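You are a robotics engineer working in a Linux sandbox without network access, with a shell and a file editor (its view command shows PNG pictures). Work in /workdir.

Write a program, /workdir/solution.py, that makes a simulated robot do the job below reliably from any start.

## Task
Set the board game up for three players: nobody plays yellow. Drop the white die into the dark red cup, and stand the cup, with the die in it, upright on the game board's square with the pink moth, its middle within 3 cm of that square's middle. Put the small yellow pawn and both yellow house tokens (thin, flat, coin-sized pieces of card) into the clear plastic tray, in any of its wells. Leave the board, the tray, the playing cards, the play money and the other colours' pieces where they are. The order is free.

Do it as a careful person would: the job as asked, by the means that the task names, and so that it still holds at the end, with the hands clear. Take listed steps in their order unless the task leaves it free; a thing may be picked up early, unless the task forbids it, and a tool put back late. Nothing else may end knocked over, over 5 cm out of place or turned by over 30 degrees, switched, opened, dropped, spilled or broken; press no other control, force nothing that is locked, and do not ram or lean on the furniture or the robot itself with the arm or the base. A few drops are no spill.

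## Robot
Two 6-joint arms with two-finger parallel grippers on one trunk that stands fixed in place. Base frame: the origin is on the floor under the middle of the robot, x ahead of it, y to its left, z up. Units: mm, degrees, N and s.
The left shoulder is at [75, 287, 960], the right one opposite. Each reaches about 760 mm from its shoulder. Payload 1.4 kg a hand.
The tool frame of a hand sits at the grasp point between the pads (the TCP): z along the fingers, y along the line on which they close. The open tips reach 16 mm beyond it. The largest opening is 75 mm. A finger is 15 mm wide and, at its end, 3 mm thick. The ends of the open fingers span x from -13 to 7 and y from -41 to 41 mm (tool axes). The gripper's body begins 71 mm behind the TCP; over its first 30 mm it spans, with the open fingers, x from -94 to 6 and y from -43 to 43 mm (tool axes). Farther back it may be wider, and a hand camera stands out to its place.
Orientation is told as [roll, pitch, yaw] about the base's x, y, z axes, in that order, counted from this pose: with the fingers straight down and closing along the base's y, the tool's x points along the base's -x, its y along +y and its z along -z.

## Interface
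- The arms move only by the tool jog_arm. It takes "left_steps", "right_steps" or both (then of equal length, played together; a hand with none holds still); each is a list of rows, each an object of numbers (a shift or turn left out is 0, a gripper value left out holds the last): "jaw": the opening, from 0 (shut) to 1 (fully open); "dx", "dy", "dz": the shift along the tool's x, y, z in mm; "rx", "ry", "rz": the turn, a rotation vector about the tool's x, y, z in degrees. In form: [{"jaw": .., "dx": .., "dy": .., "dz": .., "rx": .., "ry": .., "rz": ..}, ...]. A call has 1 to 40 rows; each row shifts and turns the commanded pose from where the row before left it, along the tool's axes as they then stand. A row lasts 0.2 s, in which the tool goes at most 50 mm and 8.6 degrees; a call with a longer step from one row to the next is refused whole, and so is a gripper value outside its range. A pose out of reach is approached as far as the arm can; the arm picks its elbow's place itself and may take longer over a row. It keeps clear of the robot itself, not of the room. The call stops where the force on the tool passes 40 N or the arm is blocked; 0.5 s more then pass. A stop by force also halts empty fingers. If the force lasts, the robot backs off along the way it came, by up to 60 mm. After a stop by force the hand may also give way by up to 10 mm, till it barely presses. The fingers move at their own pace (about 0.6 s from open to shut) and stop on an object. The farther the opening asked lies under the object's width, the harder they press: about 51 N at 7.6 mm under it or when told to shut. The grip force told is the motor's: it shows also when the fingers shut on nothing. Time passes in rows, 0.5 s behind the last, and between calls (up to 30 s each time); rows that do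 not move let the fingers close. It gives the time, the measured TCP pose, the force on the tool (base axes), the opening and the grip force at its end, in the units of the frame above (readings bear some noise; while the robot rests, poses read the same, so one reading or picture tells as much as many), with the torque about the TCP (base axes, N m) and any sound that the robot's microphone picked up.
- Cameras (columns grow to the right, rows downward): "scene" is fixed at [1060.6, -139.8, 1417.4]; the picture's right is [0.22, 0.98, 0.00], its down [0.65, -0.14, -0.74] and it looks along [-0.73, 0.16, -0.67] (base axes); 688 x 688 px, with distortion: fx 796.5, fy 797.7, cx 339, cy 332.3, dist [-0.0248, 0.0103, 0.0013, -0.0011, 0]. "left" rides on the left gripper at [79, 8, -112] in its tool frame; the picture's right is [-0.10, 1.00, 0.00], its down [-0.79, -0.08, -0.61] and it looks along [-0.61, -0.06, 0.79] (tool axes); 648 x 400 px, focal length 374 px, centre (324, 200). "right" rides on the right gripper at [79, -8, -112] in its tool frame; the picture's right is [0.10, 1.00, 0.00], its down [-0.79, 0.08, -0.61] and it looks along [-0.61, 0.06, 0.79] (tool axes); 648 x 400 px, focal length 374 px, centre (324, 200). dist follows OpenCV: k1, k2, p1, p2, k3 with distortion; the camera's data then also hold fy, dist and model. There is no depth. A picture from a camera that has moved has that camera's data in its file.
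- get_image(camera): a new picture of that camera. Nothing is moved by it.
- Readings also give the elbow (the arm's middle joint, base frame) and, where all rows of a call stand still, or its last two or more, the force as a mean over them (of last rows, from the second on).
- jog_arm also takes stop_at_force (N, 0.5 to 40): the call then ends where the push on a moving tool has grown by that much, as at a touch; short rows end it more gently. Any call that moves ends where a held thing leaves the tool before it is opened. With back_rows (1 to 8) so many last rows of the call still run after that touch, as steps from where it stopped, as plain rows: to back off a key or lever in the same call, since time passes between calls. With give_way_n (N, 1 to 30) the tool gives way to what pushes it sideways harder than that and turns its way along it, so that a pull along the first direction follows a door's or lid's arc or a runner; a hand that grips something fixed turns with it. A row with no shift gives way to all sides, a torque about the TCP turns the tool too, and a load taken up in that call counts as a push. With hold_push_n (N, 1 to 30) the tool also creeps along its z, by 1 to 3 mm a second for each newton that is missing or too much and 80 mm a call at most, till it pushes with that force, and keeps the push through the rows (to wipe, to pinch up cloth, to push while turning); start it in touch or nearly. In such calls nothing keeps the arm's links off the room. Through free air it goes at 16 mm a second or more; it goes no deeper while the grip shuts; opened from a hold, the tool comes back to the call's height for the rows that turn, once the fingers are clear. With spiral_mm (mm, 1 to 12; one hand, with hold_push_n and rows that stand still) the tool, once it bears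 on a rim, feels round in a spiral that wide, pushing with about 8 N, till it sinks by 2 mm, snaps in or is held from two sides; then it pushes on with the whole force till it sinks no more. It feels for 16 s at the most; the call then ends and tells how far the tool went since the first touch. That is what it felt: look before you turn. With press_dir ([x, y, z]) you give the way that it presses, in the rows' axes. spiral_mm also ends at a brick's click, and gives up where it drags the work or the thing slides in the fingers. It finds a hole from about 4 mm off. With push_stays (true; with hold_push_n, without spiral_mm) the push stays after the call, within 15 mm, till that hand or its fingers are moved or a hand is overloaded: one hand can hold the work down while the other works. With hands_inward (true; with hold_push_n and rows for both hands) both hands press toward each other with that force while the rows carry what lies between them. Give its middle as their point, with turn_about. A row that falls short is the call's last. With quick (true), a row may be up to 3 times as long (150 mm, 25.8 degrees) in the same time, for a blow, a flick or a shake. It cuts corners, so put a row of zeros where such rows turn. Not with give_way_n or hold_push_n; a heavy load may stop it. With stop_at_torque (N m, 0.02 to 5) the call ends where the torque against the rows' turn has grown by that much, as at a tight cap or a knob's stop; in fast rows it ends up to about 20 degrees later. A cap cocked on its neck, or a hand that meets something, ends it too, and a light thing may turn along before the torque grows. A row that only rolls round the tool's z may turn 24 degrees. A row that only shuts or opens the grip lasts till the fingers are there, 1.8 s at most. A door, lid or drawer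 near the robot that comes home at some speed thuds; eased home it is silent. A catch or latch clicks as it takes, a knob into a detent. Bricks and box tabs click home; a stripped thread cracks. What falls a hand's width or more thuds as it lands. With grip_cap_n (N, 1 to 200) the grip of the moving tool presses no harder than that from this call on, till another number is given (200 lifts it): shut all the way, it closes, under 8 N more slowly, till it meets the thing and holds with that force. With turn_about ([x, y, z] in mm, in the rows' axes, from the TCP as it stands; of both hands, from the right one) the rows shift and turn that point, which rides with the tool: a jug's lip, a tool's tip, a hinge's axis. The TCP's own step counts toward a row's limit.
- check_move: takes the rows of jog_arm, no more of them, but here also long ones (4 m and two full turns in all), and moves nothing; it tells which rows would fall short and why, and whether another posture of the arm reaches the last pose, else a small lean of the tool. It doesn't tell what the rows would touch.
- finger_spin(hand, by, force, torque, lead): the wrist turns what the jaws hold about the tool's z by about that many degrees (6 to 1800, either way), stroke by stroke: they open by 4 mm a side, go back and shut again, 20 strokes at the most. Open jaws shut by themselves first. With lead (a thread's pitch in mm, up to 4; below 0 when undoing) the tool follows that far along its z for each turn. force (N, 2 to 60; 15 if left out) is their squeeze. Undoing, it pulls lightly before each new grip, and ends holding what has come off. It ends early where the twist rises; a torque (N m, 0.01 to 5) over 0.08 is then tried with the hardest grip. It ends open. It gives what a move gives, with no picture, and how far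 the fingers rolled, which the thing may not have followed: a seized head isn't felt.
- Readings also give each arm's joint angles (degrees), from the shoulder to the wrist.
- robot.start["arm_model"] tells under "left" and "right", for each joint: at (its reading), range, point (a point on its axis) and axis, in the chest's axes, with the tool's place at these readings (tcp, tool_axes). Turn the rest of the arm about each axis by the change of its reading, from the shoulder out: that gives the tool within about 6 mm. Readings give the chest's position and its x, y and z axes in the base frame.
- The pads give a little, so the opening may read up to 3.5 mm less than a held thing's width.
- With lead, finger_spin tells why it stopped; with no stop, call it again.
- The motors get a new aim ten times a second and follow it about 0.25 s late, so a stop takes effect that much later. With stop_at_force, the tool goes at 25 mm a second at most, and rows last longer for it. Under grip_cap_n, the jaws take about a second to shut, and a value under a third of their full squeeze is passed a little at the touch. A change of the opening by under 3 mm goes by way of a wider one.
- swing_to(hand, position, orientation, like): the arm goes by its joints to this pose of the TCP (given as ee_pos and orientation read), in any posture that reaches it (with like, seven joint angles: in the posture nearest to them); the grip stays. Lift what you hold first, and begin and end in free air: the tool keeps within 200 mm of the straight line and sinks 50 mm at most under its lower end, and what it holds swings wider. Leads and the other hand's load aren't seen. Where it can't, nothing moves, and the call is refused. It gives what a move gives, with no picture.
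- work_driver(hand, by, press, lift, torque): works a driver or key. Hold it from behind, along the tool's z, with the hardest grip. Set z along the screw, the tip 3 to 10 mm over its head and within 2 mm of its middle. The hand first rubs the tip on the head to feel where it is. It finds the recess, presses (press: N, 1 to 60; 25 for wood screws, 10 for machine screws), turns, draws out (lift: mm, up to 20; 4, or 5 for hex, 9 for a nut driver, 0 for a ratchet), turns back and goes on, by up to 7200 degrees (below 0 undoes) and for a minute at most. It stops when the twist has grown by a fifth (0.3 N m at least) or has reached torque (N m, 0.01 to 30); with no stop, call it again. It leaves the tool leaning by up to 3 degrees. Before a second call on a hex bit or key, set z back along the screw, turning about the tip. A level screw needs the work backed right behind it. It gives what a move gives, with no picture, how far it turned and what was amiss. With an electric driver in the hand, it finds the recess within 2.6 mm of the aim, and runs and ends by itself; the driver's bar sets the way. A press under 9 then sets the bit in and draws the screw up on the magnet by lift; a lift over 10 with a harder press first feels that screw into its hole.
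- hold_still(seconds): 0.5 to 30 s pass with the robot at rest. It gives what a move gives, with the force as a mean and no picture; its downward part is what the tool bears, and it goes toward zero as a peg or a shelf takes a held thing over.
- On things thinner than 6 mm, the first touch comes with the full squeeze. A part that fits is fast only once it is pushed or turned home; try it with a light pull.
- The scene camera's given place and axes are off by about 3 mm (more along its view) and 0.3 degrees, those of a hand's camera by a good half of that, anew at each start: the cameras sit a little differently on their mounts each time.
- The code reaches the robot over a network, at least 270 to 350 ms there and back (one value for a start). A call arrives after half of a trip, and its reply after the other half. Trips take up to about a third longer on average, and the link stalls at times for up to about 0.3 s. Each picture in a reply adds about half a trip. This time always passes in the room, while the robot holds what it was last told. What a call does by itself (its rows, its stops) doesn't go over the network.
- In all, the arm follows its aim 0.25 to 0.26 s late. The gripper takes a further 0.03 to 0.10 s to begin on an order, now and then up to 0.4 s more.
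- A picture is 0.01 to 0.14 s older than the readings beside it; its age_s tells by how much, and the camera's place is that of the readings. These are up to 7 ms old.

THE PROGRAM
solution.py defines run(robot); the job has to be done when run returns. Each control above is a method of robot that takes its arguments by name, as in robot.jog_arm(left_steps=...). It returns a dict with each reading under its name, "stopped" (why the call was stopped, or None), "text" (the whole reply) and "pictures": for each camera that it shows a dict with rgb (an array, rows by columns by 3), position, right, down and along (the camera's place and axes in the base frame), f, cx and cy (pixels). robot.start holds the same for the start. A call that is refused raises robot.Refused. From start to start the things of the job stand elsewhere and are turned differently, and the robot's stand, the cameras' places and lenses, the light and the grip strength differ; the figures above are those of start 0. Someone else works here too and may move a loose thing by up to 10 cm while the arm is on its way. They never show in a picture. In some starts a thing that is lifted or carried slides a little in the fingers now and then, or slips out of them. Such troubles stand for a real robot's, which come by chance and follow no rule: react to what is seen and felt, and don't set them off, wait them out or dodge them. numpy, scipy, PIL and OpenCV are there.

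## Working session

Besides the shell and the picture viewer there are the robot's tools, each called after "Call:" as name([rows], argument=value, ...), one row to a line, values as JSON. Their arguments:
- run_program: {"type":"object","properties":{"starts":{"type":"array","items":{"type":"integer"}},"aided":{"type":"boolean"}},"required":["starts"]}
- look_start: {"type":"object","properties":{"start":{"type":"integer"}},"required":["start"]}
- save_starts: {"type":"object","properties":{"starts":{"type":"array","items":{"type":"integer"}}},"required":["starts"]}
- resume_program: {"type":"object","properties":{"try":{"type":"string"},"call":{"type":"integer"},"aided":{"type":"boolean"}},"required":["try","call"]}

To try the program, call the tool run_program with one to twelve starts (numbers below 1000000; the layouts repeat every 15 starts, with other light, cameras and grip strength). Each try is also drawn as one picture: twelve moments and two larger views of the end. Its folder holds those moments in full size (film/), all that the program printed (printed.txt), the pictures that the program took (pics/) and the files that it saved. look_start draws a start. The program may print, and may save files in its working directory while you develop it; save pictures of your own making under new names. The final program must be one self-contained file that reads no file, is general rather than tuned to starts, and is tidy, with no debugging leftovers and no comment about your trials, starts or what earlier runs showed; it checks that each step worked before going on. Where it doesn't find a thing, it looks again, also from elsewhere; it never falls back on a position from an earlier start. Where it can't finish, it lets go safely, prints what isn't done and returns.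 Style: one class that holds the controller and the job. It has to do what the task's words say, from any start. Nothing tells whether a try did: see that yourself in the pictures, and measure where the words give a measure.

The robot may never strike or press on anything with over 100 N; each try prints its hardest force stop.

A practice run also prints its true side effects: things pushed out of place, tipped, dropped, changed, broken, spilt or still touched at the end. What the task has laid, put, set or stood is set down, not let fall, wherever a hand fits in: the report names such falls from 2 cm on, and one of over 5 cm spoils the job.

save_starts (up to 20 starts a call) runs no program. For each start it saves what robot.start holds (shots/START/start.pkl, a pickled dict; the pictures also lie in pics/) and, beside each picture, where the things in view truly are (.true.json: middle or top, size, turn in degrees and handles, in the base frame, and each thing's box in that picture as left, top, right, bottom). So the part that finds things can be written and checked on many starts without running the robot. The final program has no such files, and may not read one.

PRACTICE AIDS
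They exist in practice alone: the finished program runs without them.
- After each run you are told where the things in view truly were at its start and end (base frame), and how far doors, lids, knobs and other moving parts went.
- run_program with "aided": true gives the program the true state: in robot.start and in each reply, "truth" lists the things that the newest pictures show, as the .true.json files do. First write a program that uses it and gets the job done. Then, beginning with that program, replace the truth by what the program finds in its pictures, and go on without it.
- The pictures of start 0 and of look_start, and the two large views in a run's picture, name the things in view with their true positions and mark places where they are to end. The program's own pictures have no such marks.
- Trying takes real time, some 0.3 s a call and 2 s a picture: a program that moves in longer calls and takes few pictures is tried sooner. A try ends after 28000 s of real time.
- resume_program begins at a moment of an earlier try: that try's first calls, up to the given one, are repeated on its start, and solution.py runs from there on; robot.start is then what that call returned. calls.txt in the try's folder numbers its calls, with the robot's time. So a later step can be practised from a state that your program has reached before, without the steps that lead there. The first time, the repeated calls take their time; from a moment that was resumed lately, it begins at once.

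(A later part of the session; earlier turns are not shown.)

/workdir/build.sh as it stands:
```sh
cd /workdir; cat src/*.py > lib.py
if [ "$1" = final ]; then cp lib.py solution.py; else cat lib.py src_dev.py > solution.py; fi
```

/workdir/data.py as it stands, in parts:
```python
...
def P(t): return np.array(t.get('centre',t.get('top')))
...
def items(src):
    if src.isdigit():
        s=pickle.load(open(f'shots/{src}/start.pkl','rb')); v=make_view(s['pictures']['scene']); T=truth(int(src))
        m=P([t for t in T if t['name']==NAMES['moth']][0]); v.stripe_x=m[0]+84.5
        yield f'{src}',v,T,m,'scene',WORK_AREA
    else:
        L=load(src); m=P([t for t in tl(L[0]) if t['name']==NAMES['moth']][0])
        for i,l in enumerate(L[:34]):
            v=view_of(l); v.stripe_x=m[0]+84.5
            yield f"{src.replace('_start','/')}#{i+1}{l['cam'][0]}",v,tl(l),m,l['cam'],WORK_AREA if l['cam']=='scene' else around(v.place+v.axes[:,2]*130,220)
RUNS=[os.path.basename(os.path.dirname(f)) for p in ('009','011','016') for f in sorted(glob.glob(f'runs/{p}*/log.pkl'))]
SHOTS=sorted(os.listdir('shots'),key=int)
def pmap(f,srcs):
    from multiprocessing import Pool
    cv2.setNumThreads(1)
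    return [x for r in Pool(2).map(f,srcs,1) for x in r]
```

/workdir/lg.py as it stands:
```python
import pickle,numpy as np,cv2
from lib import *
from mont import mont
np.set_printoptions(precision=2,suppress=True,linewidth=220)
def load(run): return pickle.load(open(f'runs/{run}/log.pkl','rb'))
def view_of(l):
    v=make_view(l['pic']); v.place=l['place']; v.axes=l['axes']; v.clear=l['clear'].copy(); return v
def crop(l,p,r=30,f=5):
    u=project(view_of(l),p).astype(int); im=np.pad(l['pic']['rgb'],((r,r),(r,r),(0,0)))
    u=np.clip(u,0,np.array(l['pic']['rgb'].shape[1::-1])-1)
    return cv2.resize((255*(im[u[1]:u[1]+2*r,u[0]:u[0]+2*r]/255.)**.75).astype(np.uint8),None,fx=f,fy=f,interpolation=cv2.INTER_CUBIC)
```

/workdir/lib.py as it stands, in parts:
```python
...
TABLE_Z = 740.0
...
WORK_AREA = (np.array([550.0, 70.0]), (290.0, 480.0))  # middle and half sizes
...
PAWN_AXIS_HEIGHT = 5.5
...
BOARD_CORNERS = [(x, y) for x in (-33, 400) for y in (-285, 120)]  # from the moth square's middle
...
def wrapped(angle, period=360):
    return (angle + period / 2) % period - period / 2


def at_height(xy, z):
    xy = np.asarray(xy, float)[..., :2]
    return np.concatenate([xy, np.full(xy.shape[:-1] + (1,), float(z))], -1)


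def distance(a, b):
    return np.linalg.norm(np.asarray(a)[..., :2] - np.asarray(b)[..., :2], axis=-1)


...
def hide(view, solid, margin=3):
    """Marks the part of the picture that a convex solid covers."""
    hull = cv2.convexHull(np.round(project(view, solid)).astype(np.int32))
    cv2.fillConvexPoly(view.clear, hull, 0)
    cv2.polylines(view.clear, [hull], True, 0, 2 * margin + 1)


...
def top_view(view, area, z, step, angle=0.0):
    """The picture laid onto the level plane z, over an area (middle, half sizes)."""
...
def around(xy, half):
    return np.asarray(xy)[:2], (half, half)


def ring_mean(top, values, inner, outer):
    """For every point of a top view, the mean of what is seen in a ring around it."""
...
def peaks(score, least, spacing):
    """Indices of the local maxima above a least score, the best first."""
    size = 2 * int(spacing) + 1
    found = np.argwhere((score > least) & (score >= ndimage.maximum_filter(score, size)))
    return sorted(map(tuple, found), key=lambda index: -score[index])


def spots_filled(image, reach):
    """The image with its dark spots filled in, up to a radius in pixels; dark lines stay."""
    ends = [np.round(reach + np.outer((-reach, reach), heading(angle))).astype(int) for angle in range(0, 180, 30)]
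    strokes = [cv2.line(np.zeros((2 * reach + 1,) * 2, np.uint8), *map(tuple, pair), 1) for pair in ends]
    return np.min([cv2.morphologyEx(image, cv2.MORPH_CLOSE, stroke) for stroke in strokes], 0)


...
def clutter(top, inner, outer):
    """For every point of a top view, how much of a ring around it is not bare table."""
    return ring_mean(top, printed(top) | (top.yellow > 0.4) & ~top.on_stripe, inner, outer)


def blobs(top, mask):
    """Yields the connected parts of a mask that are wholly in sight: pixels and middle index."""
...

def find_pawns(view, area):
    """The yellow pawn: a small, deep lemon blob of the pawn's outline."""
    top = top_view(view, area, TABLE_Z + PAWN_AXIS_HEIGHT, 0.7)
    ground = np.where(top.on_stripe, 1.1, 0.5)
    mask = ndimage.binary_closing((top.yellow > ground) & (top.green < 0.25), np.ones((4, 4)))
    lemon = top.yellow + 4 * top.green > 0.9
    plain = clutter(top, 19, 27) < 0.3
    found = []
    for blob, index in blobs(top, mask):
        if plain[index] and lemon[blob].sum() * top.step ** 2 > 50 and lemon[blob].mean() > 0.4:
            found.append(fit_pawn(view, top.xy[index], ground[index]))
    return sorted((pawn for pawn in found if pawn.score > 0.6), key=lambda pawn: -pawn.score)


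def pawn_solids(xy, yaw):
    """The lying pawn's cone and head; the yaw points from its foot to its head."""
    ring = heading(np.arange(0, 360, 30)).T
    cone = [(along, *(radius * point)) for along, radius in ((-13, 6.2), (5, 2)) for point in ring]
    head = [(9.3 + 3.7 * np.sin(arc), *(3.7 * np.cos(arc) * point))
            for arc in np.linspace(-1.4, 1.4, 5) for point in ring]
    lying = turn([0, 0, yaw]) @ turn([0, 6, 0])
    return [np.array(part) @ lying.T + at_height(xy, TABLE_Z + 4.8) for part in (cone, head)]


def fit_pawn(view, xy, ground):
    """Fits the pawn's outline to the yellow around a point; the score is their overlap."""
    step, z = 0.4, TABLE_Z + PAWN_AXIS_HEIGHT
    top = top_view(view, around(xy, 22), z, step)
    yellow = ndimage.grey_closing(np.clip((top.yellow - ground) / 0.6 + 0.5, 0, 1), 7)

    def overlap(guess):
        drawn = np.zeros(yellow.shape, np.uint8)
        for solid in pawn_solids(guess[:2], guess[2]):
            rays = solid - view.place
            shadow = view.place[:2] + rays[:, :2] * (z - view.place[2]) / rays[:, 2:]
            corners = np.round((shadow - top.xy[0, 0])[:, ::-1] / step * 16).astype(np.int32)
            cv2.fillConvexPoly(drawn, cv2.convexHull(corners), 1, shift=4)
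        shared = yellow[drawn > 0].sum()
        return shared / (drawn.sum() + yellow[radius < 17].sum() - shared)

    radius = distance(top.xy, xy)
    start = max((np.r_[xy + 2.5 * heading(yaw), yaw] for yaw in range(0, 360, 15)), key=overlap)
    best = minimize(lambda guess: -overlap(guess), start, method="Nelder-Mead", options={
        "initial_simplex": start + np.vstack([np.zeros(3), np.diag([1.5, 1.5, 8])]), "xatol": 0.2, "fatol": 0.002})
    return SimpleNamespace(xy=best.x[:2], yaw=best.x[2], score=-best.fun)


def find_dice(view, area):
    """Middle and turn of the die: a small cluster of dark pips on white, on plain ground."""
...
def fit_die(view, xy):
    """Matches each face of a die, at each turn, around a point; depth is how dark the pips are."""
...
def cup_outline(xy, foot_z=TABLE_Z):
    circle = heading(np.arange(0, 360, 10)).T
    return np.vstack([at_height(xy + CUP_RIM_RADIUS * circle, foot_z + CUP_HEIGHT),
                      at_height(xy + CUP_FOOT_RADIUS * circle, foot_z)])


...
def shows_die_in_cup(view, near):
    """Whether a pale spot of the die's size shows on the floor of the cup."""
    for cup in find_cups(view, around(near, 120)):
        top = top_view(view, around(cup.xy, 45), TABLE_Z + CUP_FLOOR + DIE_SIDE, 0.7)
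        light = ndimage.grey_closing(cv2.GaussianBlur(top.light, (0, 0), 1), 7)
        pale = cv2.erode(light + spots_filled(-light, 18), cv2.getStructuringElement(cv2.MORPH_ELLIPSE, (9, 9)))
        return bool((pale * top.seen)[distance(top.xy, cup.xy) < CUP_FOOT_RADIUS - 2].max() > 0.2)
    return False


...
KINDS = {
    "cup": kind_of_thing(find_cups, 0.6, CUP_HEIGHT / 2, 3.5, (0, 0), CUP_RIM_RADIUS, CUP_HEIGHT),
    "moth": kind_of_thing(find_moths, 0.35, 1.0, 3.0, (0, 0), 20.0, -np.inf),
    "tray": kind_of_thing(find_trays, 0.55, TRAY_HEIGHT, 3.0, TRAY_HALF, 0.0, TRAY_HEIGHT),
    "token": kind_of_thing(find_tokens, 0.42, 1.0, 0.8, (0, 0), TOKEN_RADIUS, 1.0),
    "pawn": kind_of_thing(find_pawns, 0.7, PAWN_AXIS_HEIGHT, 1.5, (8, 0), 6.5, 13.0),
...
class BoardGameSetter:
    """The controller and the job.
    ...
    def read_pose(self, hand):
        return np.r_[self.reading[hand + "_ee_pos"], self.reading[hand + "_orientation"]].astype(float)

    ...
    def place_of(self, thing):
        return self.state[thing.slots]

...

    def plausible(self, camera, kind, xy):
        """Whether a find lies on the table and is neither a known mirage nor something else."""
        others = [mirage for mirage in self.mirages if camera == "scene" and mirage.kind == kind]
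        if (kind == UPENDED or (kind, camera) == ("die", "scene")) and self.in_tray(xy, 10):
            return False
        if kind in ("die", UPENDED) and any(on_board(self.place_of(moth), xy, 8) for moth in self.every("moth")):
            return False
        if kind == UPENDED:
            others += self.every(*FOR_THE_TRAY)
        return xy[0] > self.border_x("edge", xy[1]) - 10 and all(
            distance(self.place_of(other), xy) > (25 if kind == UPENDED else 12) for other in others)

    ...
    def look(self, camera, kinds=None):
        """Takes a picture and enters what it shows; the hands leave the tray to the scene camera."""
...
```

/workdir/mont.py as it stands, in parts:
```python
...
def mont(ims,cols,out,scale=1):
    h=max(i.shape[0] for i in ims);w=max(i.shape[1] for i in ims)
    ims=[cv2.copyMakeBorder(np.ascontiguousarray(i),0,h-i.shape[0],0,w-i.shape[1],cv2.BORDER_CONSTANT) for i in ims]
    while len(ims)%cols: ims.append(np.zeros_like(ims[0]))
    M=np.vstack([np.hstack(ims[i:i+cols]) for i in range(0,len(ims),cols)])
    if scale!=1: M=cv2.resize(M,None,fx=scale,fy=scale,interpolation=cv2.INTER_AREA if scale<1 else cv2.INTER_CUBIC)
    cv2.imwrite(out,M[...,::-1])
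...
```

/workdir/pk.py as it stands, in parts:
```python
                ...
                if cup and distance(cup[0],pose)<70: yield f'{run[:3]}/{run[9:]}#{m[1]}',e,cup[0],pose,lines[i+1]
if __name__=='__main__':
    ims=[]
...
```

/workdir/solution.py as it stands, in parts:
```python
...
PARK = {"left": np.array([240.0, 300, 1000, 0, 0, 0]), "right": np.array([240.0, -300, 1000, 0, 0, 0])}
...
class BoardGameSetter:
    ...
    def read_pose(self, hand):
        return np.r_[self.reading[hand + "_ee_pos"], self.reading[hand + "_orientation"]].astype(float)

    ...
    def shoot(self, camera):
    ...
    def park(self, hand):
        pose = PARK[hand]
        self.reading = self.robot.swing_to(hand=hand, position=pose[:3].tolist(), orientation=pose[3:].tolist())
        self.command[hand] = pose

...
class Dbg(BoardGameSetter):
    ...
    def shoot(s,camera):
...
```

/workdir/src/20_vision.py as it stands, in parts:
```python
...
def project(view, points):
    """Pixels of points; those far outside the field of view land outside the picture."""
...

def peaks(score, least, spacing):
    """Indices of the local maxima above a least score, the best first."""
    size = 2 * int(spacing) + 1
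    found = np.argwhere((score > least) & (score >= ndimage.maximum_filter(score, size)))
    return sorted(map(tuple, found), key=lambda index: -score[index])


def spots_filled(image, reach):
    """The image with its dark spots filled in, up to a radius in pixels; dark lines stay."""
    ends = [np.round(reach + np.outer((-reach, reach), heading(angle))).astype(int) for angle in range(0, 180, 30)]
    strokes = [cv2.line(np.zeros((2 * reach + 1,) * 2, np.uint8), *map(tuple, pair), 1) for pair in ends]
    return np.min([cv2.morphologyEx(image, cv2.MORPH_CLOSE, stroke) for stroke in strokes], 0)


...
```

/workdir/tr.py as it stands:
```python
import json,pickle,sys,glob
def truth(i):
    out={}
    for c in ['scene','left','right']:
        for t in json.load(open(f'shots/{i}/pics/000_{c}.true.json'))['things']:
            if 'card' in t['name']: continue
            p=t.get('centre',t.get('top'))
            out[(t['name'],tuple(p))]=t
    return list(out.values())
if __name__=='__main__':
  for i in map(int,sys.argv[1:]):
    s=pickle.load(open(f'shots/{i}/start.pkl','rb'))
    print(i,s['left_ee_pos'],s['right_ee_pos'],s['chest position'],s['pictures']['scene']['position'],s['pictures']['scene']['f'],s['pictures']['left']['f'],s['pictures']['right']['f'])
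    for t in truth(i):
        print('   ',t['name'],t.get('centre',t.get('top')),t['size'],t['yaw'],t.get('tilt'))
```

```bash
cd /workdir && cat > t13.py <<'EOF'
from data import *
L=load('029_start115'); ims=[]
for i in (2,3,4):
    l=L[i-1]; v=view_of(l); ims.append(crop(l,[431,24,750],45,4))
    top=top_view(v,around((431,24),40),TABLE_Z+6.5,0.7)
    lightness = np.minimum(top.light, cv2.medianBlur(top.light, 5) + 0.2); filled = spots_filled(lightness, 7)
    pips = np.clip(filled - lightness - 0.05, 0, 0.5) * (filled > -1.6) * (top.yellow < 0.5)
    c=ring_mean(top,pips,0,8)-2*ring_mean(top,pips,16,28); k=np.unravel_index((c*(distance(top.xy,(431,24))<25)).argmax(),c.shape)
    d=fit_die(v,top.xy[k]); print(i,top.xy[k],c[k],'white',ring_mean(top, (top.yellow > 0.35) | (np.abs(top.green) > 0.15), 0, 7)[k],'cl',clutter(top,14,28)[k],'whole',ndimage.minimum_filter(top.seen,19)[k],d)
ims.append(cv2.resize(L[1]['pic']['rgb'],(583,360)))
mont(ims[:3],3,'v/m.png',1); cv2.imwrite('v/m.png',np.hstack(ims)[...,::-1])
EOF
python t13.py
```

```text
2 [438.   14.9] 0.06496591 white 0.0 cl 0.0 whole True namespace(xy=array([438.4,  15.7]), yaw=45.0, score=np.float64(0.9384270588214921), depth=np.float64(0.5737141603948501))
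3 [433.8  15.6] 0.04131206 white 0.063544445 cl -4.6430284e-19 whole True namespace(xy=array([431.8,  15.2]), yaw=50.0, score=np.float64(0.8379854611632295), depth=np.float64(0.49019632533307))
4 [431.   13.5] 0.060964823 white 0.0 cl 0.0 whole True namespace(xy=array([431.4,  14.7]), yaw=45.0, score=np.float64(0.89041986792617), depth=np.float64(0.5025180983709665))
```

View /workdir/v/m.png

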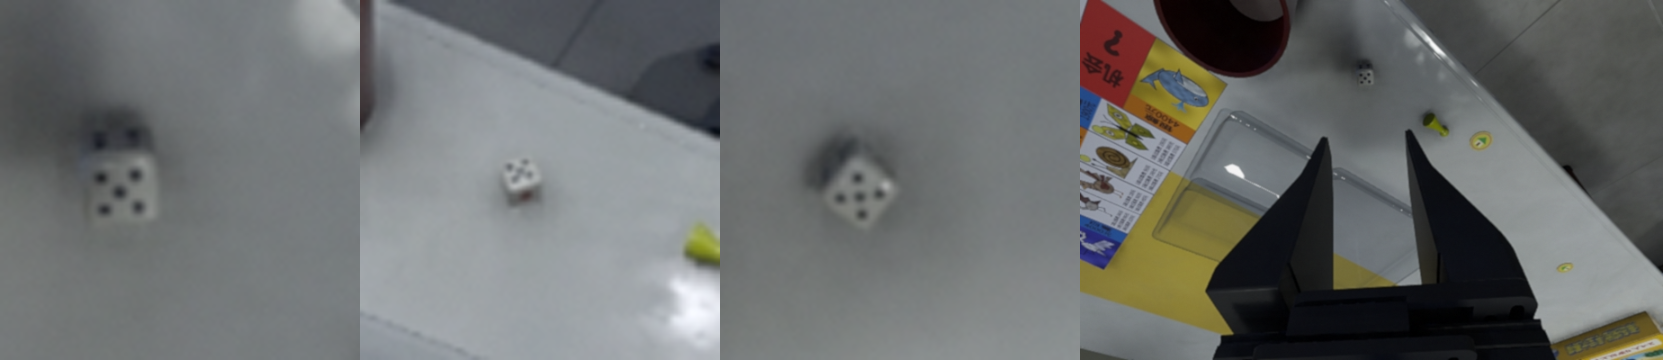

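```bash
cd /workdir && cat > t13.py <<'EOF'
from data import *
L=load('029_start115'); l=L[1]; v=view_of(l); v.stripe_x=545+84.5
hide(v,cup_outline(np.array([434.,-70])))
top=top_view(v,around((413,1),220),TABLE_Z+6.5,0.7)
lightness = np.minimum(top.light, cv2.medianBlur(top.light, 5) + 0.2); filled = spots_filled(lightness, 7)
pips = np.clip(filled - lightness - 0.05, 0, 0.5) * (filled > -1.6) * (top.yellow < 0.5)
i_,o_=ring_mean(top,pips,0,8),ring_mean(top,pips,16,28)
white = ring_mean(top, (top.yellow > 0.35) | (np.abs(top.green) > 0.15), 0, 7) < 0.3
cl=clutter(top,14,28)
for k in peaks((i_-2*o_)*white*(cl<0.3)*ndimage.minimum_filter(top.seen,19),0.017,14)[:16]: print(top.xy[k].round(),i_[k].round(3),o_[k].round(3),cl[k].round(2),ring_mean(top,top.seen*0+top.light,0,28)[k].round(2))
print(find_dice(v,around((413,1),220)))
EOF
python t13.py
```

```text
[438.  15.] 0.064 0.0 0.0 -0.48
[615. -80.] 0.031 0.001 0.19 0.0
[namespace(xy=array([438.2,  15.8]), yaw=45.0, score=np.float64(0.9254652692658931), depth=np.float64(0.5629678315579515)), namespace(xy=array([604.1, -82.6]), yaw=85.0, score=np.float64(0.797901983797706), depth=np.float64(0.37806502951710175))]
```

```bash
cd /workdir && cat > rp.py <<'EOF'
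from data import *
import re,lib
class Fake:
    class Refused(Exception): pass
    def __init__(s,run):
        s.start=pickle.load(open('shots/0/start.pkl','rb')); s.L=load(run); s.i=0
        s.poses={int(m[1]):np.array(m[2].split(),float) for l in open(f'runs/{run}/dev.txt') for m in [re.match(r'\[(\d+) \w+ t=[\d.]+\] \[(.*)\]',l)] if m}
    def get_image(s,camera): return dict(pictures={camera:s.L[s.i-1]['pic']})
def replay(run,idx,hook=None):
    r=Fake(run); c=BoardGameSetter(r)
    for i in idx:
        r.i=i; cam=r.L[i-1]['cam']
        if cam!='scene':
            c.reading=dict(c.reading); p=r.poses[i]; c.reading[cam+'_ee_pos']=p[:3]; c.reading[cam+'_orientation']=p[3:]; c.reading[cam+'_width']=34
        c.look(cam); print(i,cam,'edge',c.state[c.borders['edge']],'stripe',c.state[c.borders['stripe']],[(t.kind,c.place_of(t).round()) for t in c.things if t.last_look==c.looks])
    return c
if __name__=='__main__':
    old=BoardGameSetter.plausible
    def pl(s,cam,k,xy):
        r=old(s,cam,k,xy)
        if k=='die': print('  plausible',cam,xy,r)
        return r
    BoardGameSetter.plausible=pl
    replay('029_start115',[1,2])
EOF
python rp.py; sed -n 9,22p runs/029_start115/dev.txt | cut -c1-200
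```

```text
  plausible scene [434.6  22.3] True
  plausible scene [370.4 229.7] False
1 scene edge [381.77  -0.  ] stripe [633.68  -0.  ] [('cup', array([434., -70.])), ('moth', array([ 549., -169.])), ('tray', array([603.,  97.])), ('token', array([459., 400.])), ('token', array([414., 146.])), ('pawn', array([428., 102.])), ('die', array([435.,  22.]))]
2 left edge [378.61  -0.  ] stripe [631.74  -0.  ] [('token', array([411., 139.])), ('pawn', array([426.,  95.]))]
[4 left t=36.0] [379.   9. 928.   1.   0.  -0.]
     cup[432. -77.] s0.90 | token[410. 139.] s0.87 | pawn[425.  95.]91 s0.83 | die[431.  16.]45 s0.88   unseen: ['moth', 'tray', 'token'] 2.4s
== pick die
[5 left t=41.5] [407.  -8. 881.   0.  -6.  45.]
     cup[433. -77.] s0.91 | token[410. 138.] s0.81 | pawn[426.  95.]90 s0.86 | die[432.  16.]45 s0.86   unseen: ['moth', 'tray', 'token'] 2.6s
[6 left t=48.0] [431.   9. 798.  -1.  -6.  45.]
     token[411. 138.] s0.94 | pawn[426.  95.]90 s0.89 | die[432.  16.]45 s0.87 | upended token[374. 147.]0 s1.00   unseen: ['cup', 'moth', 'tray', 'token'] 3.8s
  lower left [429.6  14.  756.5   0.   -6.   45. ] miss [-2.6  2.7  1.1  0.9  0.   0. ] lag [-3.1 -1.4  8.2 -0.1  0.   0. ] True
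  touch [ 0.1  0.1 -0.3 -0.   0.  -0.1] lag 12.9
  grip left 33.8 -> 12.6 slide [ 1.4 -6.2]
  carried die [429.5 -72.2 855.3  -0.1 -18.3 -30.1] w 12.6 12.6
[7 left t=68.3] [430. -72. 856.  -0. -18. -30.]
     cup[433. -78.] s0.87   unseen: ['moth', 'tray', 'token', 'token', 'pawn', 'upended token'] 0.6s
  lower left [427.9 -75.2 806.8   0.  -18.  -30. ] miss [ 0.1 -1.6  0.4  0.  -0.2 -0.3] lag [ 2.6 -0.1  7.9 -0.  -0.9  0.1] True
```

```bash
cd /workdir && cat > t13.py <<'EOF'
from rp import *
import lib
old=lib.find_dice
def fd(view,area):
    r=old(view,area)
    if view.tone.shape[0]==400:
        top=top_view(view,area,TABLE_Z+6.5,0.7)
        lightness = np.minimum(top.light, cv2.medianBlur(top.light, 5) + 0.2); filled = spots_filled(lightness, 7)
        pips = np.clip(filled - lightness - 0.05, 0, 0.5) * (filled > -1.6) * (top.yellow < 0.5)
        i_,o_=ring_mean(top,pips,0,8),ring_mean(top,pips,16,28)
        white = ring_mean(top, (top.yellow > 0.35) | (np.abs(top.green) > 0.15), 0, 7) < 0.3
        cl=clutter(top,14,28)
        for k in peaks((i_-2*o_)*white*(cl<0.3)*ndimage.minimum_filter(top.seen,19),0.017,14)[:16]: print(top.xy[k].round(),i_[k].round(3),fit_die(view,top.xy[k]))
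        near=distance(top.xy,(433,15))<15; print('seen',top.seen[near].mean(),'i',i_[near].max(),cl[near].mean(),white[near].mean())
        cv2.imwrite('v/m.png',view.clear*200)
    return r
KINDS['die'].find=fd
replay('029_start115',[1,2])
EOF
python t13.py
```

```text
1 scene edge [381.77  -0.  ] stripe [633.68  -0.  ] [('cup', array([434., -70.])), ('moth', array([ 549., -169.])), ('tray', array([603.,  97.])), ('token', array([459., 400.])), ('token', array([414., 146.])), ('pawn', array([428., 102.])), ('die', array([435.,  22.]))]
[369. 221.] 0.073 namespace(xy=array([373.7, 232.8]), yaw=45.0, score=np.float64(0.6971979903699598), depth=np.float64(1.264692937641213))
[370. 221.] 0.073 namespace(xy=array([373.6, 232.8]), yaw=45.0, score=np.float64(0.6946198703267065), depth=np.float64(1.265320762573046))
[370. 221.] 0.073 namespace(xy=array([373.9, 232.8]), yaw=45.0, score=np.float64(0.6895580278402049), depth=np.float64(1.2389045701316077))
[371. 221.] 0.073 namespace(xy=array([373.8, 232.8]), yaw=45.0, score=np.float64(0.6956393857864298), depth=np.float64(1.2559147204820942))
[372. 221.] 0.073 namespace(xy=array([373.7, 232.8]), yaw=45.0, score=np.float64(0.6972879104580318), depth=np.float64(1.265119133650139))
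[372. 221.] 0.073 namespace(xy=array([373.6, 232.8]), yaw=45.0, score=np.float64(0.6947140750163522), depth=np.float64(1.2657634462470122))
[373. 221.] 0.073 namespace(xy=array([373.9, 232.8]), yaw=45.0, score=np.float64(0.6896508853546146), depth=np.float64(1.2393462249927647))
[374. 221.] 0.073 namespace(xy=array([373.8, 232.8]), yaw=45.0, score=np.float64(0.6957367932379014), depth=np.float64(1.2563779856042443))
[374. 221.] 0.073 namespace(xy=array([373.7, 232.8]), yaw=45.0, score=np.float64(0.6973899669651225), depth=np.float64(1.2656021311544727))
[375. 221.] 0.073 namespace(xy=array([373.6, 232.8]), yaw=45.0, score=np.float64(0.69482045860028), depth=np.float64(1.2662642435757685))
[376. 221.] 0.073 namespace(xy=array([373.9, 232.8]), yaw=45.0, score=np.float64(0.6897552751058486), depth=np.float64(1.2398435358975346))
[377. 221.] 0.073 namespace(xy=array([373.8, 232.8]), yaw=45.0, score=np.float64(0.6958459569341816), depth=np.float64(1.2568979930840818))
[431.  15.] 0.064 namespace(xy=array([431.6,  16.2]), yaw=45.0, score=np.float64(0.8974743673399483), depth=np.float64(0.536777728139792))
[603. -72.] 0.036 namespace(xy=array([595. , -73.4]), yaw=85.0, score=np.float64(0.7897829762870255), depth=np.float64(0.36576744947245904))
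seen 1.0 i 0.06395997 0.0 1.0
2 left edge [378.61  -0.  ] stripe [631.74  -0.  ] [('token', array([411., 139.])), ('pawn', array([426.,  95.]))]
```

```bash
cd /workdir && python - <<'EOF'
p='src/20_vision.py'; s=open(p).read()
a=s.index('def peaks('); b=s.index('def spots_filled(')
s=s[:a]+'''def peaks(score, least, spacing):
    """Indices of the local maxima above a least score, some pixels apart, the best first."""
    maxima = np.argwhere((score > least) & (score >= ndimage.maximum_filter(score, 2 * spacing + 1)))
    found = []
    for index in sorted(map(tuple, maxima), key=lambda index: -score[index]):
        if all(distance(index, other) > spacing for other in found):
            found.append(index)
    return found


'''+s[b:]
open(p,'w').write(s)
EOF
sh build.sh; cat > t14.py <<'EOF'
from data import *
ims=[]
for run,i,xy in (('029_start120',39,(528,146)),('029_start120',54,(528,146)),('029_start120',38,(528,146)),('029_start111',1,(410,90)),('029_start118',None,(490,125)),('029_start115',2,(420,115)),('029_start114',1,(375,103))):
    L=load(run); l=L[(i or len(L))-1]; v=view_of(l)
    top=top_view(v,around(np.array(xy,float),35),TABLE_Z+5.5,0.35)
    u=project(v,at_height(top.xy,TABLE_Z+5.5)).astype(np.float32); rgb=cv2.remap(l['pic']['rgb'],u,None,cv2.INTER_LINEAR)
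    g=lambda a:np.dstack([np.clip(a,0,255).astype(np.uint8)]*3)
    lemon=(top.yellow+4*top.green>0.9)&(top.green<0.25)&(top.yellow>0.5)
    ims.append(np.vstack([rgb,g(top.yellow*100),g(lemon*150+(top.yellow>0.5)*100)]))
mont(ims,7,'v/m.png',1)
EOF
python t14.py
```

```text
(no output)
```

View /workdir/v/m.png

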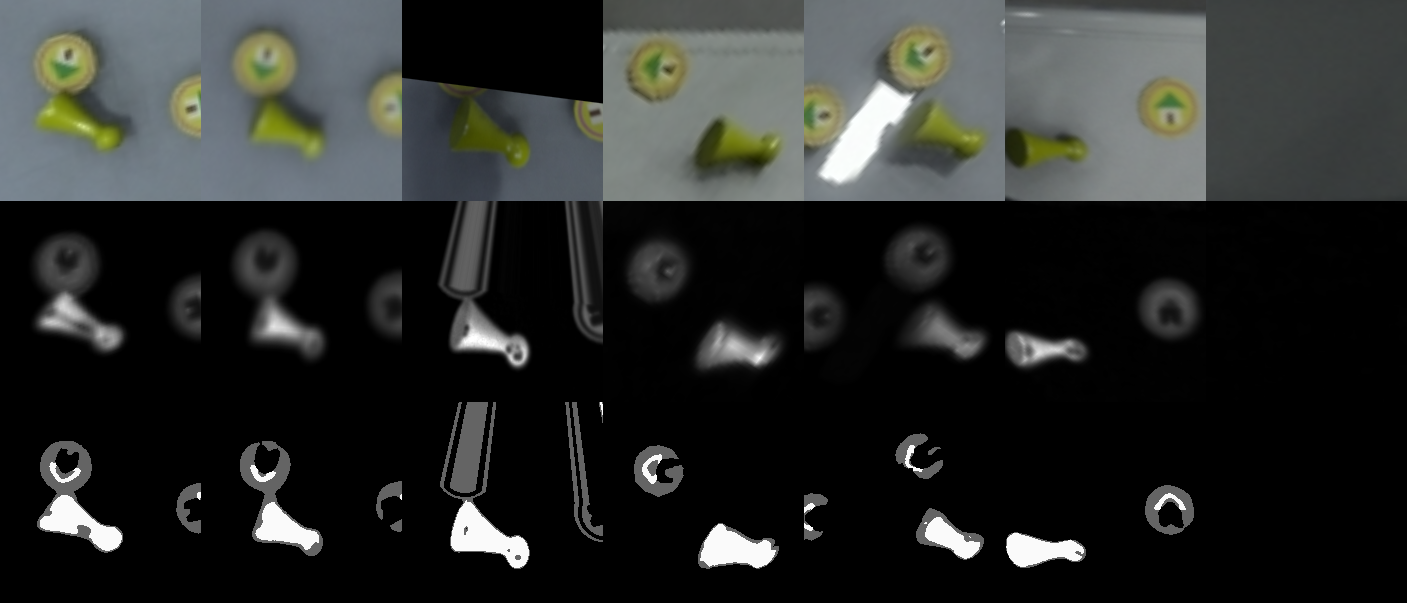

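```bash
cd /workdir && cp lib.py lib_old.py && python - <<'EOF'
p='src/20_vision.py'; s=open(p).read()
a=s.index('def find_pawns('); b=s.index('def pawn_solids(')
s=s[:a]+'''def pawn_colour(top):
    """From 0 to 1: yellower than the ground and close to solid lemon, which tokens lack."""
    ground = np.where(top.on_stripe, 1.1, 0.5)
    lemon = (top.yellow > ground) & (top.green < 0.25) & (top.yellow + 4 * top.green > 0.9)
    core = cv2.erode(lemon.astype(np.uint8), disc(1.6 / top.step))
    yellow = np.clip((top.yellow - ground) / 0.6 + 0.5, 0, 1) * cv2.dilate(core, disc(5.0 / top.step))
    return ndimage.grey_closing(yellow, round(2.8 / top.step))


def find_pawns(view, area):
    """The yellow pawn: a small, deep lemon blob of the pawn's outline."""
    top = top_view(view, area, TABLE_Z + PAWN_AXIS_HEIGHT, 0.7)
    plain = clutter(top, 19, 27) < 0.3
    found = [fit_pawn(view, top.xy[index]) for blob, index in blobs(top, pawn_colour(top) > 0.5)
             if plain[index] and blob.sum() * top.step ** 2 > 80]
    return sorted((pawn for pawn in found if pawn.score > 0.6), key=lambda pawn: -pawn.score)


'''+s[b:]
s=s.replace("def fit_pawn(view, xy, ground):","def fit_pawn(view, xy):")
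s=s.replace("    yellow = ndimage.grey_closing(np.clip((top.yellow - ground) / 0.6 + 0.5, 0, 1), 7)\n","    yellow = pawn_colour(top)\n")
s=s.replace("cv2.getStructuringElement(cv2.MORPH_ELLIPSE, (9, 9))","disc(4)")
s=s.replace('''def spots_filled(''','''def disc(radius):
    return cv2.getStructuringElement(cv2.MORPH_ELLIPSE, (2 * round(radius) + 1,) * 2)


def spots_filled(''',1)
open(p,'w').write(s)
EOF
sh build.sh; cat > t15.py <<'EOF'
from data import *
import lib,lib_old,sys
def items3(src):
    if src[:3] in('027','029') and '_' in src:
        L=load(src); m=None
        for l in L:
            for k,p in l['things']:
                if k=='moth' and m is None: m=np.r_[p,741]
        for i,l in enumerate(L[:56]):
            if i<20 and i>2: continue
            v=view_of(l); v.stripe_x=m[0]+84.5
            yield f"{src.replace('_start','/')}#{i+1}{l['cam'][0]}",v,None,m,l['cam'],WORK_AREA if l['cam']=='scene' else around(v.place+v.axes[:,2]*130,220)
    else: yield from items(src)
def one(src):
    out=[]
    for name,v,T,m,cam,area in items3(src):
        if cam=='scene': hide(v,at_height(m[:2]+BOARD_CORNERS,TABLE_Z))
        t=[t for t in T or [] if t['name']=='yellow pawn']
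        out.append(dict(name=name,m=m,T=T is not None,t=t[0] if t else None,old=lib_old.find_pawns(v,area),new=lib.find_pawns(v,area)))
    return out
if __name__=='__main__':
    A=pmap(one,[os.path.basename(r) for r in sorted(glob.glob('runs/029*'))]+RUNS+SHOTS); pickle.dump(A,open('t15.pkl','wb'))
    for w in ('old','new'):
        H=[(a,f) for a in A if a['t'] for f in a[w] if distance(f.xy,P(a['t']))<25]
        F=[(a['name'],round(f.score,2),str((f.xy-a['m'][:2]).round())) for a in A if a['T'] for f in a[w] if not a['t'] or distance(f.xy,P(a['t']))>=25]
        print(w,'all',sum(len(a[w]) for a in A),'hits',len(H),'median',np.median([f.score for a,f in H]).round(3),'<.7',sum(f.score<.7 for a,f in H),'yaw sd',np.median([abs(wrapped(f.yaw-a['t']['yaw']-180)) for a,f in H]).round(1),'false',len(F),sorted(F,key=lambda f:-f[1])[:8])
    for u,w in (('old','new'),('new','old')):
        print('only',u,[(a['name'],round(f.score,2),str(f.xy.round())) for a in A for f in a[u] if all(distance(f.xy,g.xy)>8 for g in a[w])][:25])
    D=[(distance(f.xy,g.xy),abs(wrapped(f.yaw-g.yaw)),g.score-f.score,a['name']) for a in A for f in a['old'] for g in a['new'] if distance(f.xy,g.xy)<8]
    print('shift',[(round(d[0],1),round(d[1]),round(d[2],2),d[3]) for d in sorted(D,reverse=True)[:6]],'drop',[(round(d[2],2),d[3]) for d in sorted(D,key=lambda d:d[2])[:6]])
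EOF
export OMP_NUM_THREADS=1 OPENBLAS_NUM_THREADS=1; time python t15.py | sed 's/np.float64//g'
```

```text
old all 403 hits 322 median 0.828 <.7 3 yaw sd 0.8 false 7 [('016/27#2r', (0.9), '[-102.  297.]'), ('011/21#24s', (0.8), '[-12. 410.]'), ('011/16#27s', (0.77), '[ -7. 416.]'), ('011/20#26s', (0.77), '[-18. 225.]'), ('009/2#28s', (0.75), '[-19. 294.]'), ('011/22#29s', (0.7), '[ -4. 277.]'), ('016/28#24s', (0.62), '[-50. 276.]')]
new all 407 hits 318 median 0.829 <.7 1 yaw sd 0.8 false 8 [('016/27#2r', (0.89), '[-102.  297.]'), ('011/21#24s', (0.82), '[-12. 409.]'), ('011/16#27s', (0.79), '[ -6. 417.]'), ('009/2#28s', (0.76), '[-19. 294.]'), ('011/22#29s', (0.7), '[ -4. 278.]'), ('009/3#23s', (0.68), '[ 16. 370.]'), ('011/20#26s', (0.61), '[-18. 224.]'), ('016/28#24s', (0.61), '[-50. 276.]')]
only old [('009/2#21l', (1.27), '[371.  53.]'), ('016/24#18l', (1.25), '[370. 101.]'), ('016/29#20s', (0.63), '[372.  48.]'), ('62', (0.64), '[376.  46.]')]
only new [('029/120#38l', (0.83), '[542. 143.]'), ('029/120#39s', (0.8), '[537. 141.]'), ('029/120#41l', (0.8), '[538. 142.]'), ('029/120#46l', (0.84), '[539. 146.]'), ('029/120#47l', (0.84), '[542. 143.]'), ('029/120#52s', (0.8), '[537. 140.]'), ('029/120#54l', (0.79), '[539. 143.]'), ('009/3#23s', (0.68), '[511. 151.]')]
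shift [((0.8), 2, (0.0), '011/22#29s'), ((0.7), 2, (-0.05), '029/118#25s'), ((0.7), 3, (-0.16), '011/20#26s'), ((0.6), 1, (0.08), '016/26#28s'), ((0.6), 6, (0.0), '029/117#21s'), ((0.6), 2, (0.02), '011/21#24s')] drop [((-0.16), '011/20#26s'), ((-0.07), '009/0#11l'), ((-0.05), '029/120#22l'), ((-0.05), '029/118#25s'), ((-0.04), '44'), ((-0.03), '009/0#3r')]
real	6m24.546s
user	11m3.490s
sys	1m7.405s
```

```bash
cd /workdir && cat > t14.py <<'EOF'
from data import *
ims=[]
for run,i,xy in (('009_start2',21,(371,53)),('016_start24',18,(370,101)),('016_start29',20,(372,48))):
    L=load(run); l=L[i-1]; v=view_of(l)
    top=top_view(v,around(np.array(xy,float),42),TABLE_Z+5.5,0.35)
    u=project(v,at_height(top.xy,TABLE_Z+5.5)).astype(np.float32); rgb=cv2.remap(l['pic']['rgb'],u,None,cv2.INTER_LINEAR)
    g=lambda a:np.dstack([np.clip(a,0,255).astype(np.uint8)]*3)
    ims+=[rgb,g(pawn_colour(top)*200+top.seen*50)]
mont(ims,6,'v/m.png',1)
EOF
python t14.py
```

```text
(no output)
```

View /workdir/v/m.png

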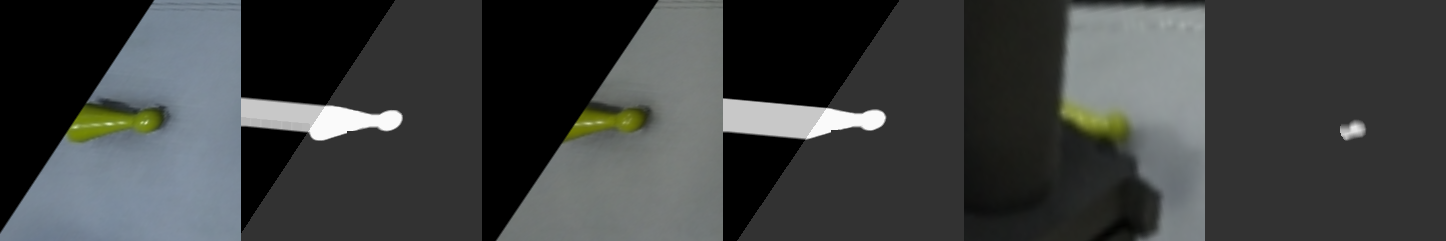

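```bash
cd /workdir && awk '/== pick token/{f=1} /== pick pawn/{f=0} f' runs/029_start114/dev.txt | sed 's/unseen.*//' | cut -c1-190 | head -42; awk '/== pick token/{f=1} /== pick pawn/{f=0} f' runs/029_start117/dev.txt | sed 's/unseen.*//' | cut -c1-190 | sed -n 6,16p
```

```text
== pick token
[14 left t=137.1] [383. 219. 886.   1.   0.   0.]
     token[403. 215.] s0.97 | token[397. 335.] s1.00 | pawn[377. 103.]90 s0.90   
[15 left t=143.0] [402. 214. 790.  -0.  -1.   0.]
     token[403. 215.] s1.23 | token[397. 336.] s1.26 | pawn[377. 103.]90 s0.96   
  lower left [399.4 215.1 756.    0.    0.    0. ] miss [ 1.1 -0.5 -0.2 -0.1 -0.3 -0.2] lag [ 1.1 -0.8  2.5 -0.  -0.6 -0. ] True
  touch [ 0.2 -0.1 -1.2  0.  -0.   0. ] lag 11.3
  seat [-0.05, -0.14] roll 0.1 pitch 0 yaw 0 F [2.9, -1.5, 6.7]
  grip left 37.8 -> 19.5 slide [-0.1  0.9]
STOP stopped in row 8 (left hand): the held thing left the tool; the commanded pose is now the measured one
Setback: a move ended early: stopped in row 8 (left hand): the held thing left the tool; the commanded pose is now the measured one.
  grip left 16.6 -> 26.9 slide [-2.7  1.6]
[16 scene t=174.8] 
     moth[ 493. -169.] s0.51 | tray[570. 183.]174 s0.82 | token[397. 335.] s1.26 | cup[ 496. -165.] s0.91 | token[511. 175.] s0.62   
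== pick token
[17 left t=183.6] [375. 333. 888.  -1.  -0.  -0.]
     pawn[377. 102.]90 s1.26 | token[512. 177.] s0.70 | token[396. 338.] s0.97   
[18 left t=189.8] [395. 337. 788.  -0.  -1.   0.]
     token[512. 177.] s0.70 | token[396. 338.] s1.25   
  lower left [392.5 338.4 756.    0.    0.    0. ] miss [-1.7 -0.2  2.1  0.2  0.5 -0.1] lag [ 0.8 -2.2  6.1 -0.1 -0.5 -0.1] True
  touch [-0.4  0.7 -0.8  0.   0.   0.1] lag 10.3
  seat [-0.09, -0.09] roll 0.0 pitch 1 yaw 0 F [3.0, -1.0, 5.6]
  grip left 37.7 -> 19.9 slide [0.3 0.1]
STOP stopped in row 9 (left hand): the held thing left the tool; the commanded pose is now the measured one
Setback: a move ended early: stopped in row 9 (left hand): the held thing left the tool; the commanded pose is now the measured one.
  carried token [390.3 338.5 774.7  -1.2  -0.1   0.4] w 19.5 15.0
  lower left [390.4 338.9 759.4   0.2   0.5   0. ] miss [-1.5  0.5  0.2  0.   0.3  0.1] lag [-1.1  2.1  5.1 -0.4 -0.3  0.3] True
  grip left 15.0 -> 25.3 slide [ 1. -1.]
[19 scene t=225.6] 
     moth[ 494. -169.] s0.51 | tray[572. 184.]174 s0.82 | cup[ 497. -165.] s0.91 | token[512. 177.] s0.70 | token[458. 236.] s0.60   
== pick token
[20 left t=235.3] [426. 235. 884.   1.  -6.  -1.]
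     token[458. 235.] s0.97   
[21 left t=241.4] [459. 231. 791.  -0.  -7.  -0.]
     token[459. 235.] s1.17   
  lower left [456.3 235.1 756.5   0.   -6.    0. ] miss [ 1.7 -0.4  3.  -0.2 -0.3  0. ] lag [ 2.9 -0.6  9.2 -0.3 -0.7  0.1] True
  touch [ 0.2 -0.  -0.8  0.   0.   0. ] lag 13.4
  seat [0.09, -0.06] roll -0.0 pitch -6 yaw 0 F [3.3, 0.1, 4.2]
  grip left 37.8 -> 19.3 slide [0.2 0.3]
  carried token [517.3 129.4 798.7   0.7 -19.8  -0.9] w 19.3 19.3
[22 scene t=263.1] 
        
  lower left [385.9 296.8 756.    0.    0.    0. ] miss [ 0.7  0.7  0.9  0.1 -0.2 -0.1] lag [ 2.7 -0.2  5.2 -0.2 -0.4  0.3] True
  touch [ 0.2  0.1 -0.8  0.   0.   0. ] lag 14.4
  seat [0.32, 0.08, -0.13] roll -0.2 pitch 0 yaw 0 F [4.4, -1.4, 8.0]
  grip left 38.0 -> 19.5 slide [-0.3  0.6]
STOP stopped in row 12 (left hand): the held thing left the tool; the commanded pose is now the measured one
Setback: a move ended early: stopped in row 12 (left hand): the held thing left the tool; the commanded pose is now the measured one.
  carried token [384.7 296.6 794.2   0.7  -0.7   0.8] w 18.9 15.5
  lower left [386.8 297.5 758.1   0.1  -0.2  -0.1] miss [-2.   1.6 -1.2 -0.1  0.7 -0.1] lag [-0.8  0.8  4.1  0.3  0.1  0.2] True
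  grip left 15.5 -> 25.2 slide [0.8 2.5]
[13 scene t=166.3] 
     moth[ 545. -216.] s1.00 | tray[572.  62.]-1 s0.76 | pawn[426.  55.]90 s0.91 | cup[ 546. -213.] s0.97 | token[507. 164.] s0.75   
```

```bash
cd /workdir && cat > exp8.py <<'EOF'

def _parks(s):
    for x,y,z,yaw in ((240,300,1000,0),(200,330,1000,60),(175,350,1000,75),(190,300,1000,0)):
        for hand,sg in (('left',1),('right',-1)):
            PARK[hand]=np.array([x,sg*y,z,0,0,sg*yaw],float)
            try:
                s.park(hand); print(hand,PARK[hand],s.read_pose(hand),s.reading[hand+'_joint angles'],s.reading[hand+'_elbow'],s.reading['stopped'])
            except s.robot.Refused as e: print(hand,'refused',e)
        s.shoot('scene')
Dbg.set_up=_parks
EOF
sh build.sh; cat exp8.py >> solution.py
```

```text
(no output)
```

Call:
run_program(starts=[120,114], aided=true)

```text
start 120: the program ran to its end; ended at 13 s after 12 calls; force stops 0; side effects: none; picture: runs/030_start120/film.png
truly, at the start (base frame, mm): die middle [458.0, -23.0, 746.0], turned -150.0 degrees; dice cup middle [424.0, -136.0, 778.0], turned 129.0 degrees; pink moth square top [545.0, -219.0, 741.0], turned -90.0 degrees; yellow pawn middle [425.0, 53.0, 745.0], turned -90.0 degrees; clear game tray middle [594.0, 152.0, 753.0], turned 90.0 degrees; yellow house token middle [427.0, 121.0, 740.0], turned -105.0 degrees; yellow house token middle [408.0, 164.0, 740.0], turned 20.0 degrees; yellow-backed golden moth card middle [450.0, -247.0, 744.0]; yellow-backed silver whale card middle [453.0, -247.0, 746.0]; yellow-backed night moth card middle [449.0, -247.0, 743.0]; yellow-backed purple crab card middle [443.0, -249.0, 740.0]; yellow-backed sand crab card middle [447.0, -249.0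, 742.0]; yellow-backed red crane card middle [452.0, -248.0, 745.0]; yellow-backed turtle card middle [445.0, -251.0, 741.0]; yellow-backed speckled hen card middle [451.0, -250.0, 744.0]; yellow-backed starfish card middle [456.0, -253.0, 742.0]
truly, at the end (base frame, mm): die middle [458.0, -23.0, 746.0], turned -150.0 degrees; dice cup middle [424.0, -136.0, 778.0], turned 129.0 degrees; pink moth square top [545.0, -219.0, 741.0], turned -90.0 degrees; yellow pawn middle [425.0, 53.0, 745.0], turned -90.0 degrees; clear game tray middle [594.0, 152.0, 753.0], turned 90.0 degrees; yellow house token middle [427.0, 121.0, 740.0], turned -105.0 degrees; yellow house token middle [408.0, 164.0, 740.0], turned 20.0 degrees; yellow-backed purple crab card middle [443.0, -249.0, 740.0]; yellow-backed turtle card middle [445.0, -251.0, 741.0]; yellow-backed sand crab card middle [447.0, -249.0, 742.0]; yellow-backed golden moth card middle [450.0, -247.0, 744.0]; yellow-backed night moth card middle [449.0, -247.0, 743.0]; yellow-backed speckled hen card middle [451.0, -250.0, 744.0]; yellow-backed red crane card middle [452.0, -248.0, 745.0]; yellow-backed silver whale card middle [453.0, -247.0, 746.0]; blue-backed pink moth card middle [449.0, -347.0, 740.0]

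start 114: the program ran to its end; ended at 13 s after 12 calls; force stops 0; side effects: none; picture: runs/030_start114/film.png
truly, at the start (base frame, mm): die middle [373.0, 34.0, 746.0], turned 127.0 degrees; dice cup middle [400.0, -86.0, 778.0], turned 66.0 degrees; pink moth square top [495.0, -169.0, 741.0], turned -90.0 degrees; yellow pawn middle [375.0, 103.0, 745.0], turned -90.0 degrees; clear game tray middle [568.0, 180.0, 753.0], turned 175.0 degrees; yellow house token middle [394.0, 333.0, 740.0], turned 99.0 degrees; yellow house token middle [401.0, 214.0, 740.0], turned 69.0 degrees; yellow-backed silver whale card middle [403.0, -197.0, 746.0]; yellow-backed golden moth card middle [400.0, -197.0, 744.0]; yellow-backed white egret card middle [403.0, -197.0, 745.0]; yellow-backed night moth card middle [399.0, -197.0, 743.0]; yellow-backed sand crab card middle [397.0, -199.0, 742.0]; yellow-backed red crane card middle [402.0, -198.0, 745.0]; yellow-backed purple crab card middle [393.0, -199.0, 740.0]; yellow-backed turtle card middle [395.0, -201.0, 741.0]; yellow-backed speckled hen card middle [401.0, -200.0, 744.0]
truly, at the end (base frame, mm): die middle [373.0, 34.0, 746.0], turned 127.0 degrees; dice cup middle [400.0, -86.0, 778.0], turned 66.0 degrees; pink moth square top [495.0, -169.0, 741.0], turned -90.0 degrees; yellow pawn middle [375.0, 103.0, 745.0], turned -90.0 degrees; clear game tray middle [568.0, 180.0, 753.0], turned 175.0 degrees; yellow house token middle [394.0, 333.0, 740.0], turned 99.0 degrees; yellow house token middle [401.0, 214.0, 740.0], turned 69.0 degrees; blue-backed golden carp card middle [404.0, -302.0, 746.0]; blue-backed pink moth card middle [399.0, -297.0, 740.0]; blue-backed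 squid card middle [400.0, -307.0, 741.0]; blue-backed golden pheasant card middle [407.0, -303.0, 745.0]; blue-backed blue whale card middle [402.0, -293.0, 741.0]; blue-backed yellow fish card middle [403.0, -309.0, 742.0]; blue-backed green carp card middle [407.0, -298.0, 745.0]; blue-backed red beetle card middle [405.0, -307.0, 743.0]; blue-backed green snail card middle [405.0, -292.0, 742.0]
```

```bash
cd /workdir && cat runs/030_start120/dev.txt | cut -c1-220; python - <<'EOF'
from data import *
ims=[(255*(l['pic']['rgb']/255.)**.7).astype(np.uint8) for r in ('030_start120','030_start114') for l in load(r)]
mont(ims,4,'v/m.png',0.55)
EOF
```

```text
left [ 240.  300. 1000.    0.    0.    0.] [ 242.2  301.1 1001.5    0.2   -0.1    0.1] [-0.1, -9.9, 0.0, 108.7, 81.1, 90.2, 0.0] [33.0, 301.8, 1220.2] None
right [ 240. -300. 1000.    0.    0.    0.] [ 243.8 -300.5 1000.3   -0.2   -0.4   -0.3] [0.0, -9.9, 0.0, 108.9, 80.6, 90.2, 0.2] [34.2, -298.4, 1220.3] None
[1 scene t=2.7] 
left [ 200.  330. 1000.    0.    0.   60.] [ 201.5  332.1 1000.3    0.2   -0.4   59.5] [-22.7, -20.6, 0.0, 116.6, 83.8, 90.4, 36.8] [-7.2, 270.6, 1207.9] None
right [ 200. -330. 1000.    0.    0.  -60.] [ 203.  -331.6 1000.9    0.1   -0.6  -59.8] [-22.5, -20.6, 0.0, 116.5, 83.5, 90.3, 37.3] [-7.1, -270.7, 1205.1] None
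[2 scene t=5.8] 
left [ 175.  350. 1000.    0.    0.   75.] [ 176.6  352.4 1000.4   -0.1   -0.6   74.6] [-36.2, -25.0, 0.0, 119.2, 85.3, 90.3, 38.4] [-14.6, 245.4, 1199.3] None
right [ 175. -350. 1000.    0.    0.  -75.] [ 176.9 -352.4 1001.     0.1   -0.7  -74.7] [-36.1, -25.0, 0.0, 119.1, 85.3, 90.3, 38.6] [-14.1, -245.3, 1199.7] None
[3 scene t=8.7] 
left [ 190.  300. 1000.    0.    0.    0.] [188.3 299.7 998.6  -0.1   0.2   0.5] [-0.1, -21.6, 0.0, 117.7, 84.0, 89.9, 0.4] [-16.8, 300.9, 1206.5] None
right [ 190. -300. 1000.    0.    0.    0.] [ 187.3 -300.5  998.5    0.2    0.3   -0.1] [-0.3, -21.7, 0.0, 117.9, 84.1, 89.8, -0.2] [-19.3, -301.7, 1206.4] None
[4 scene t=12.0] 
```

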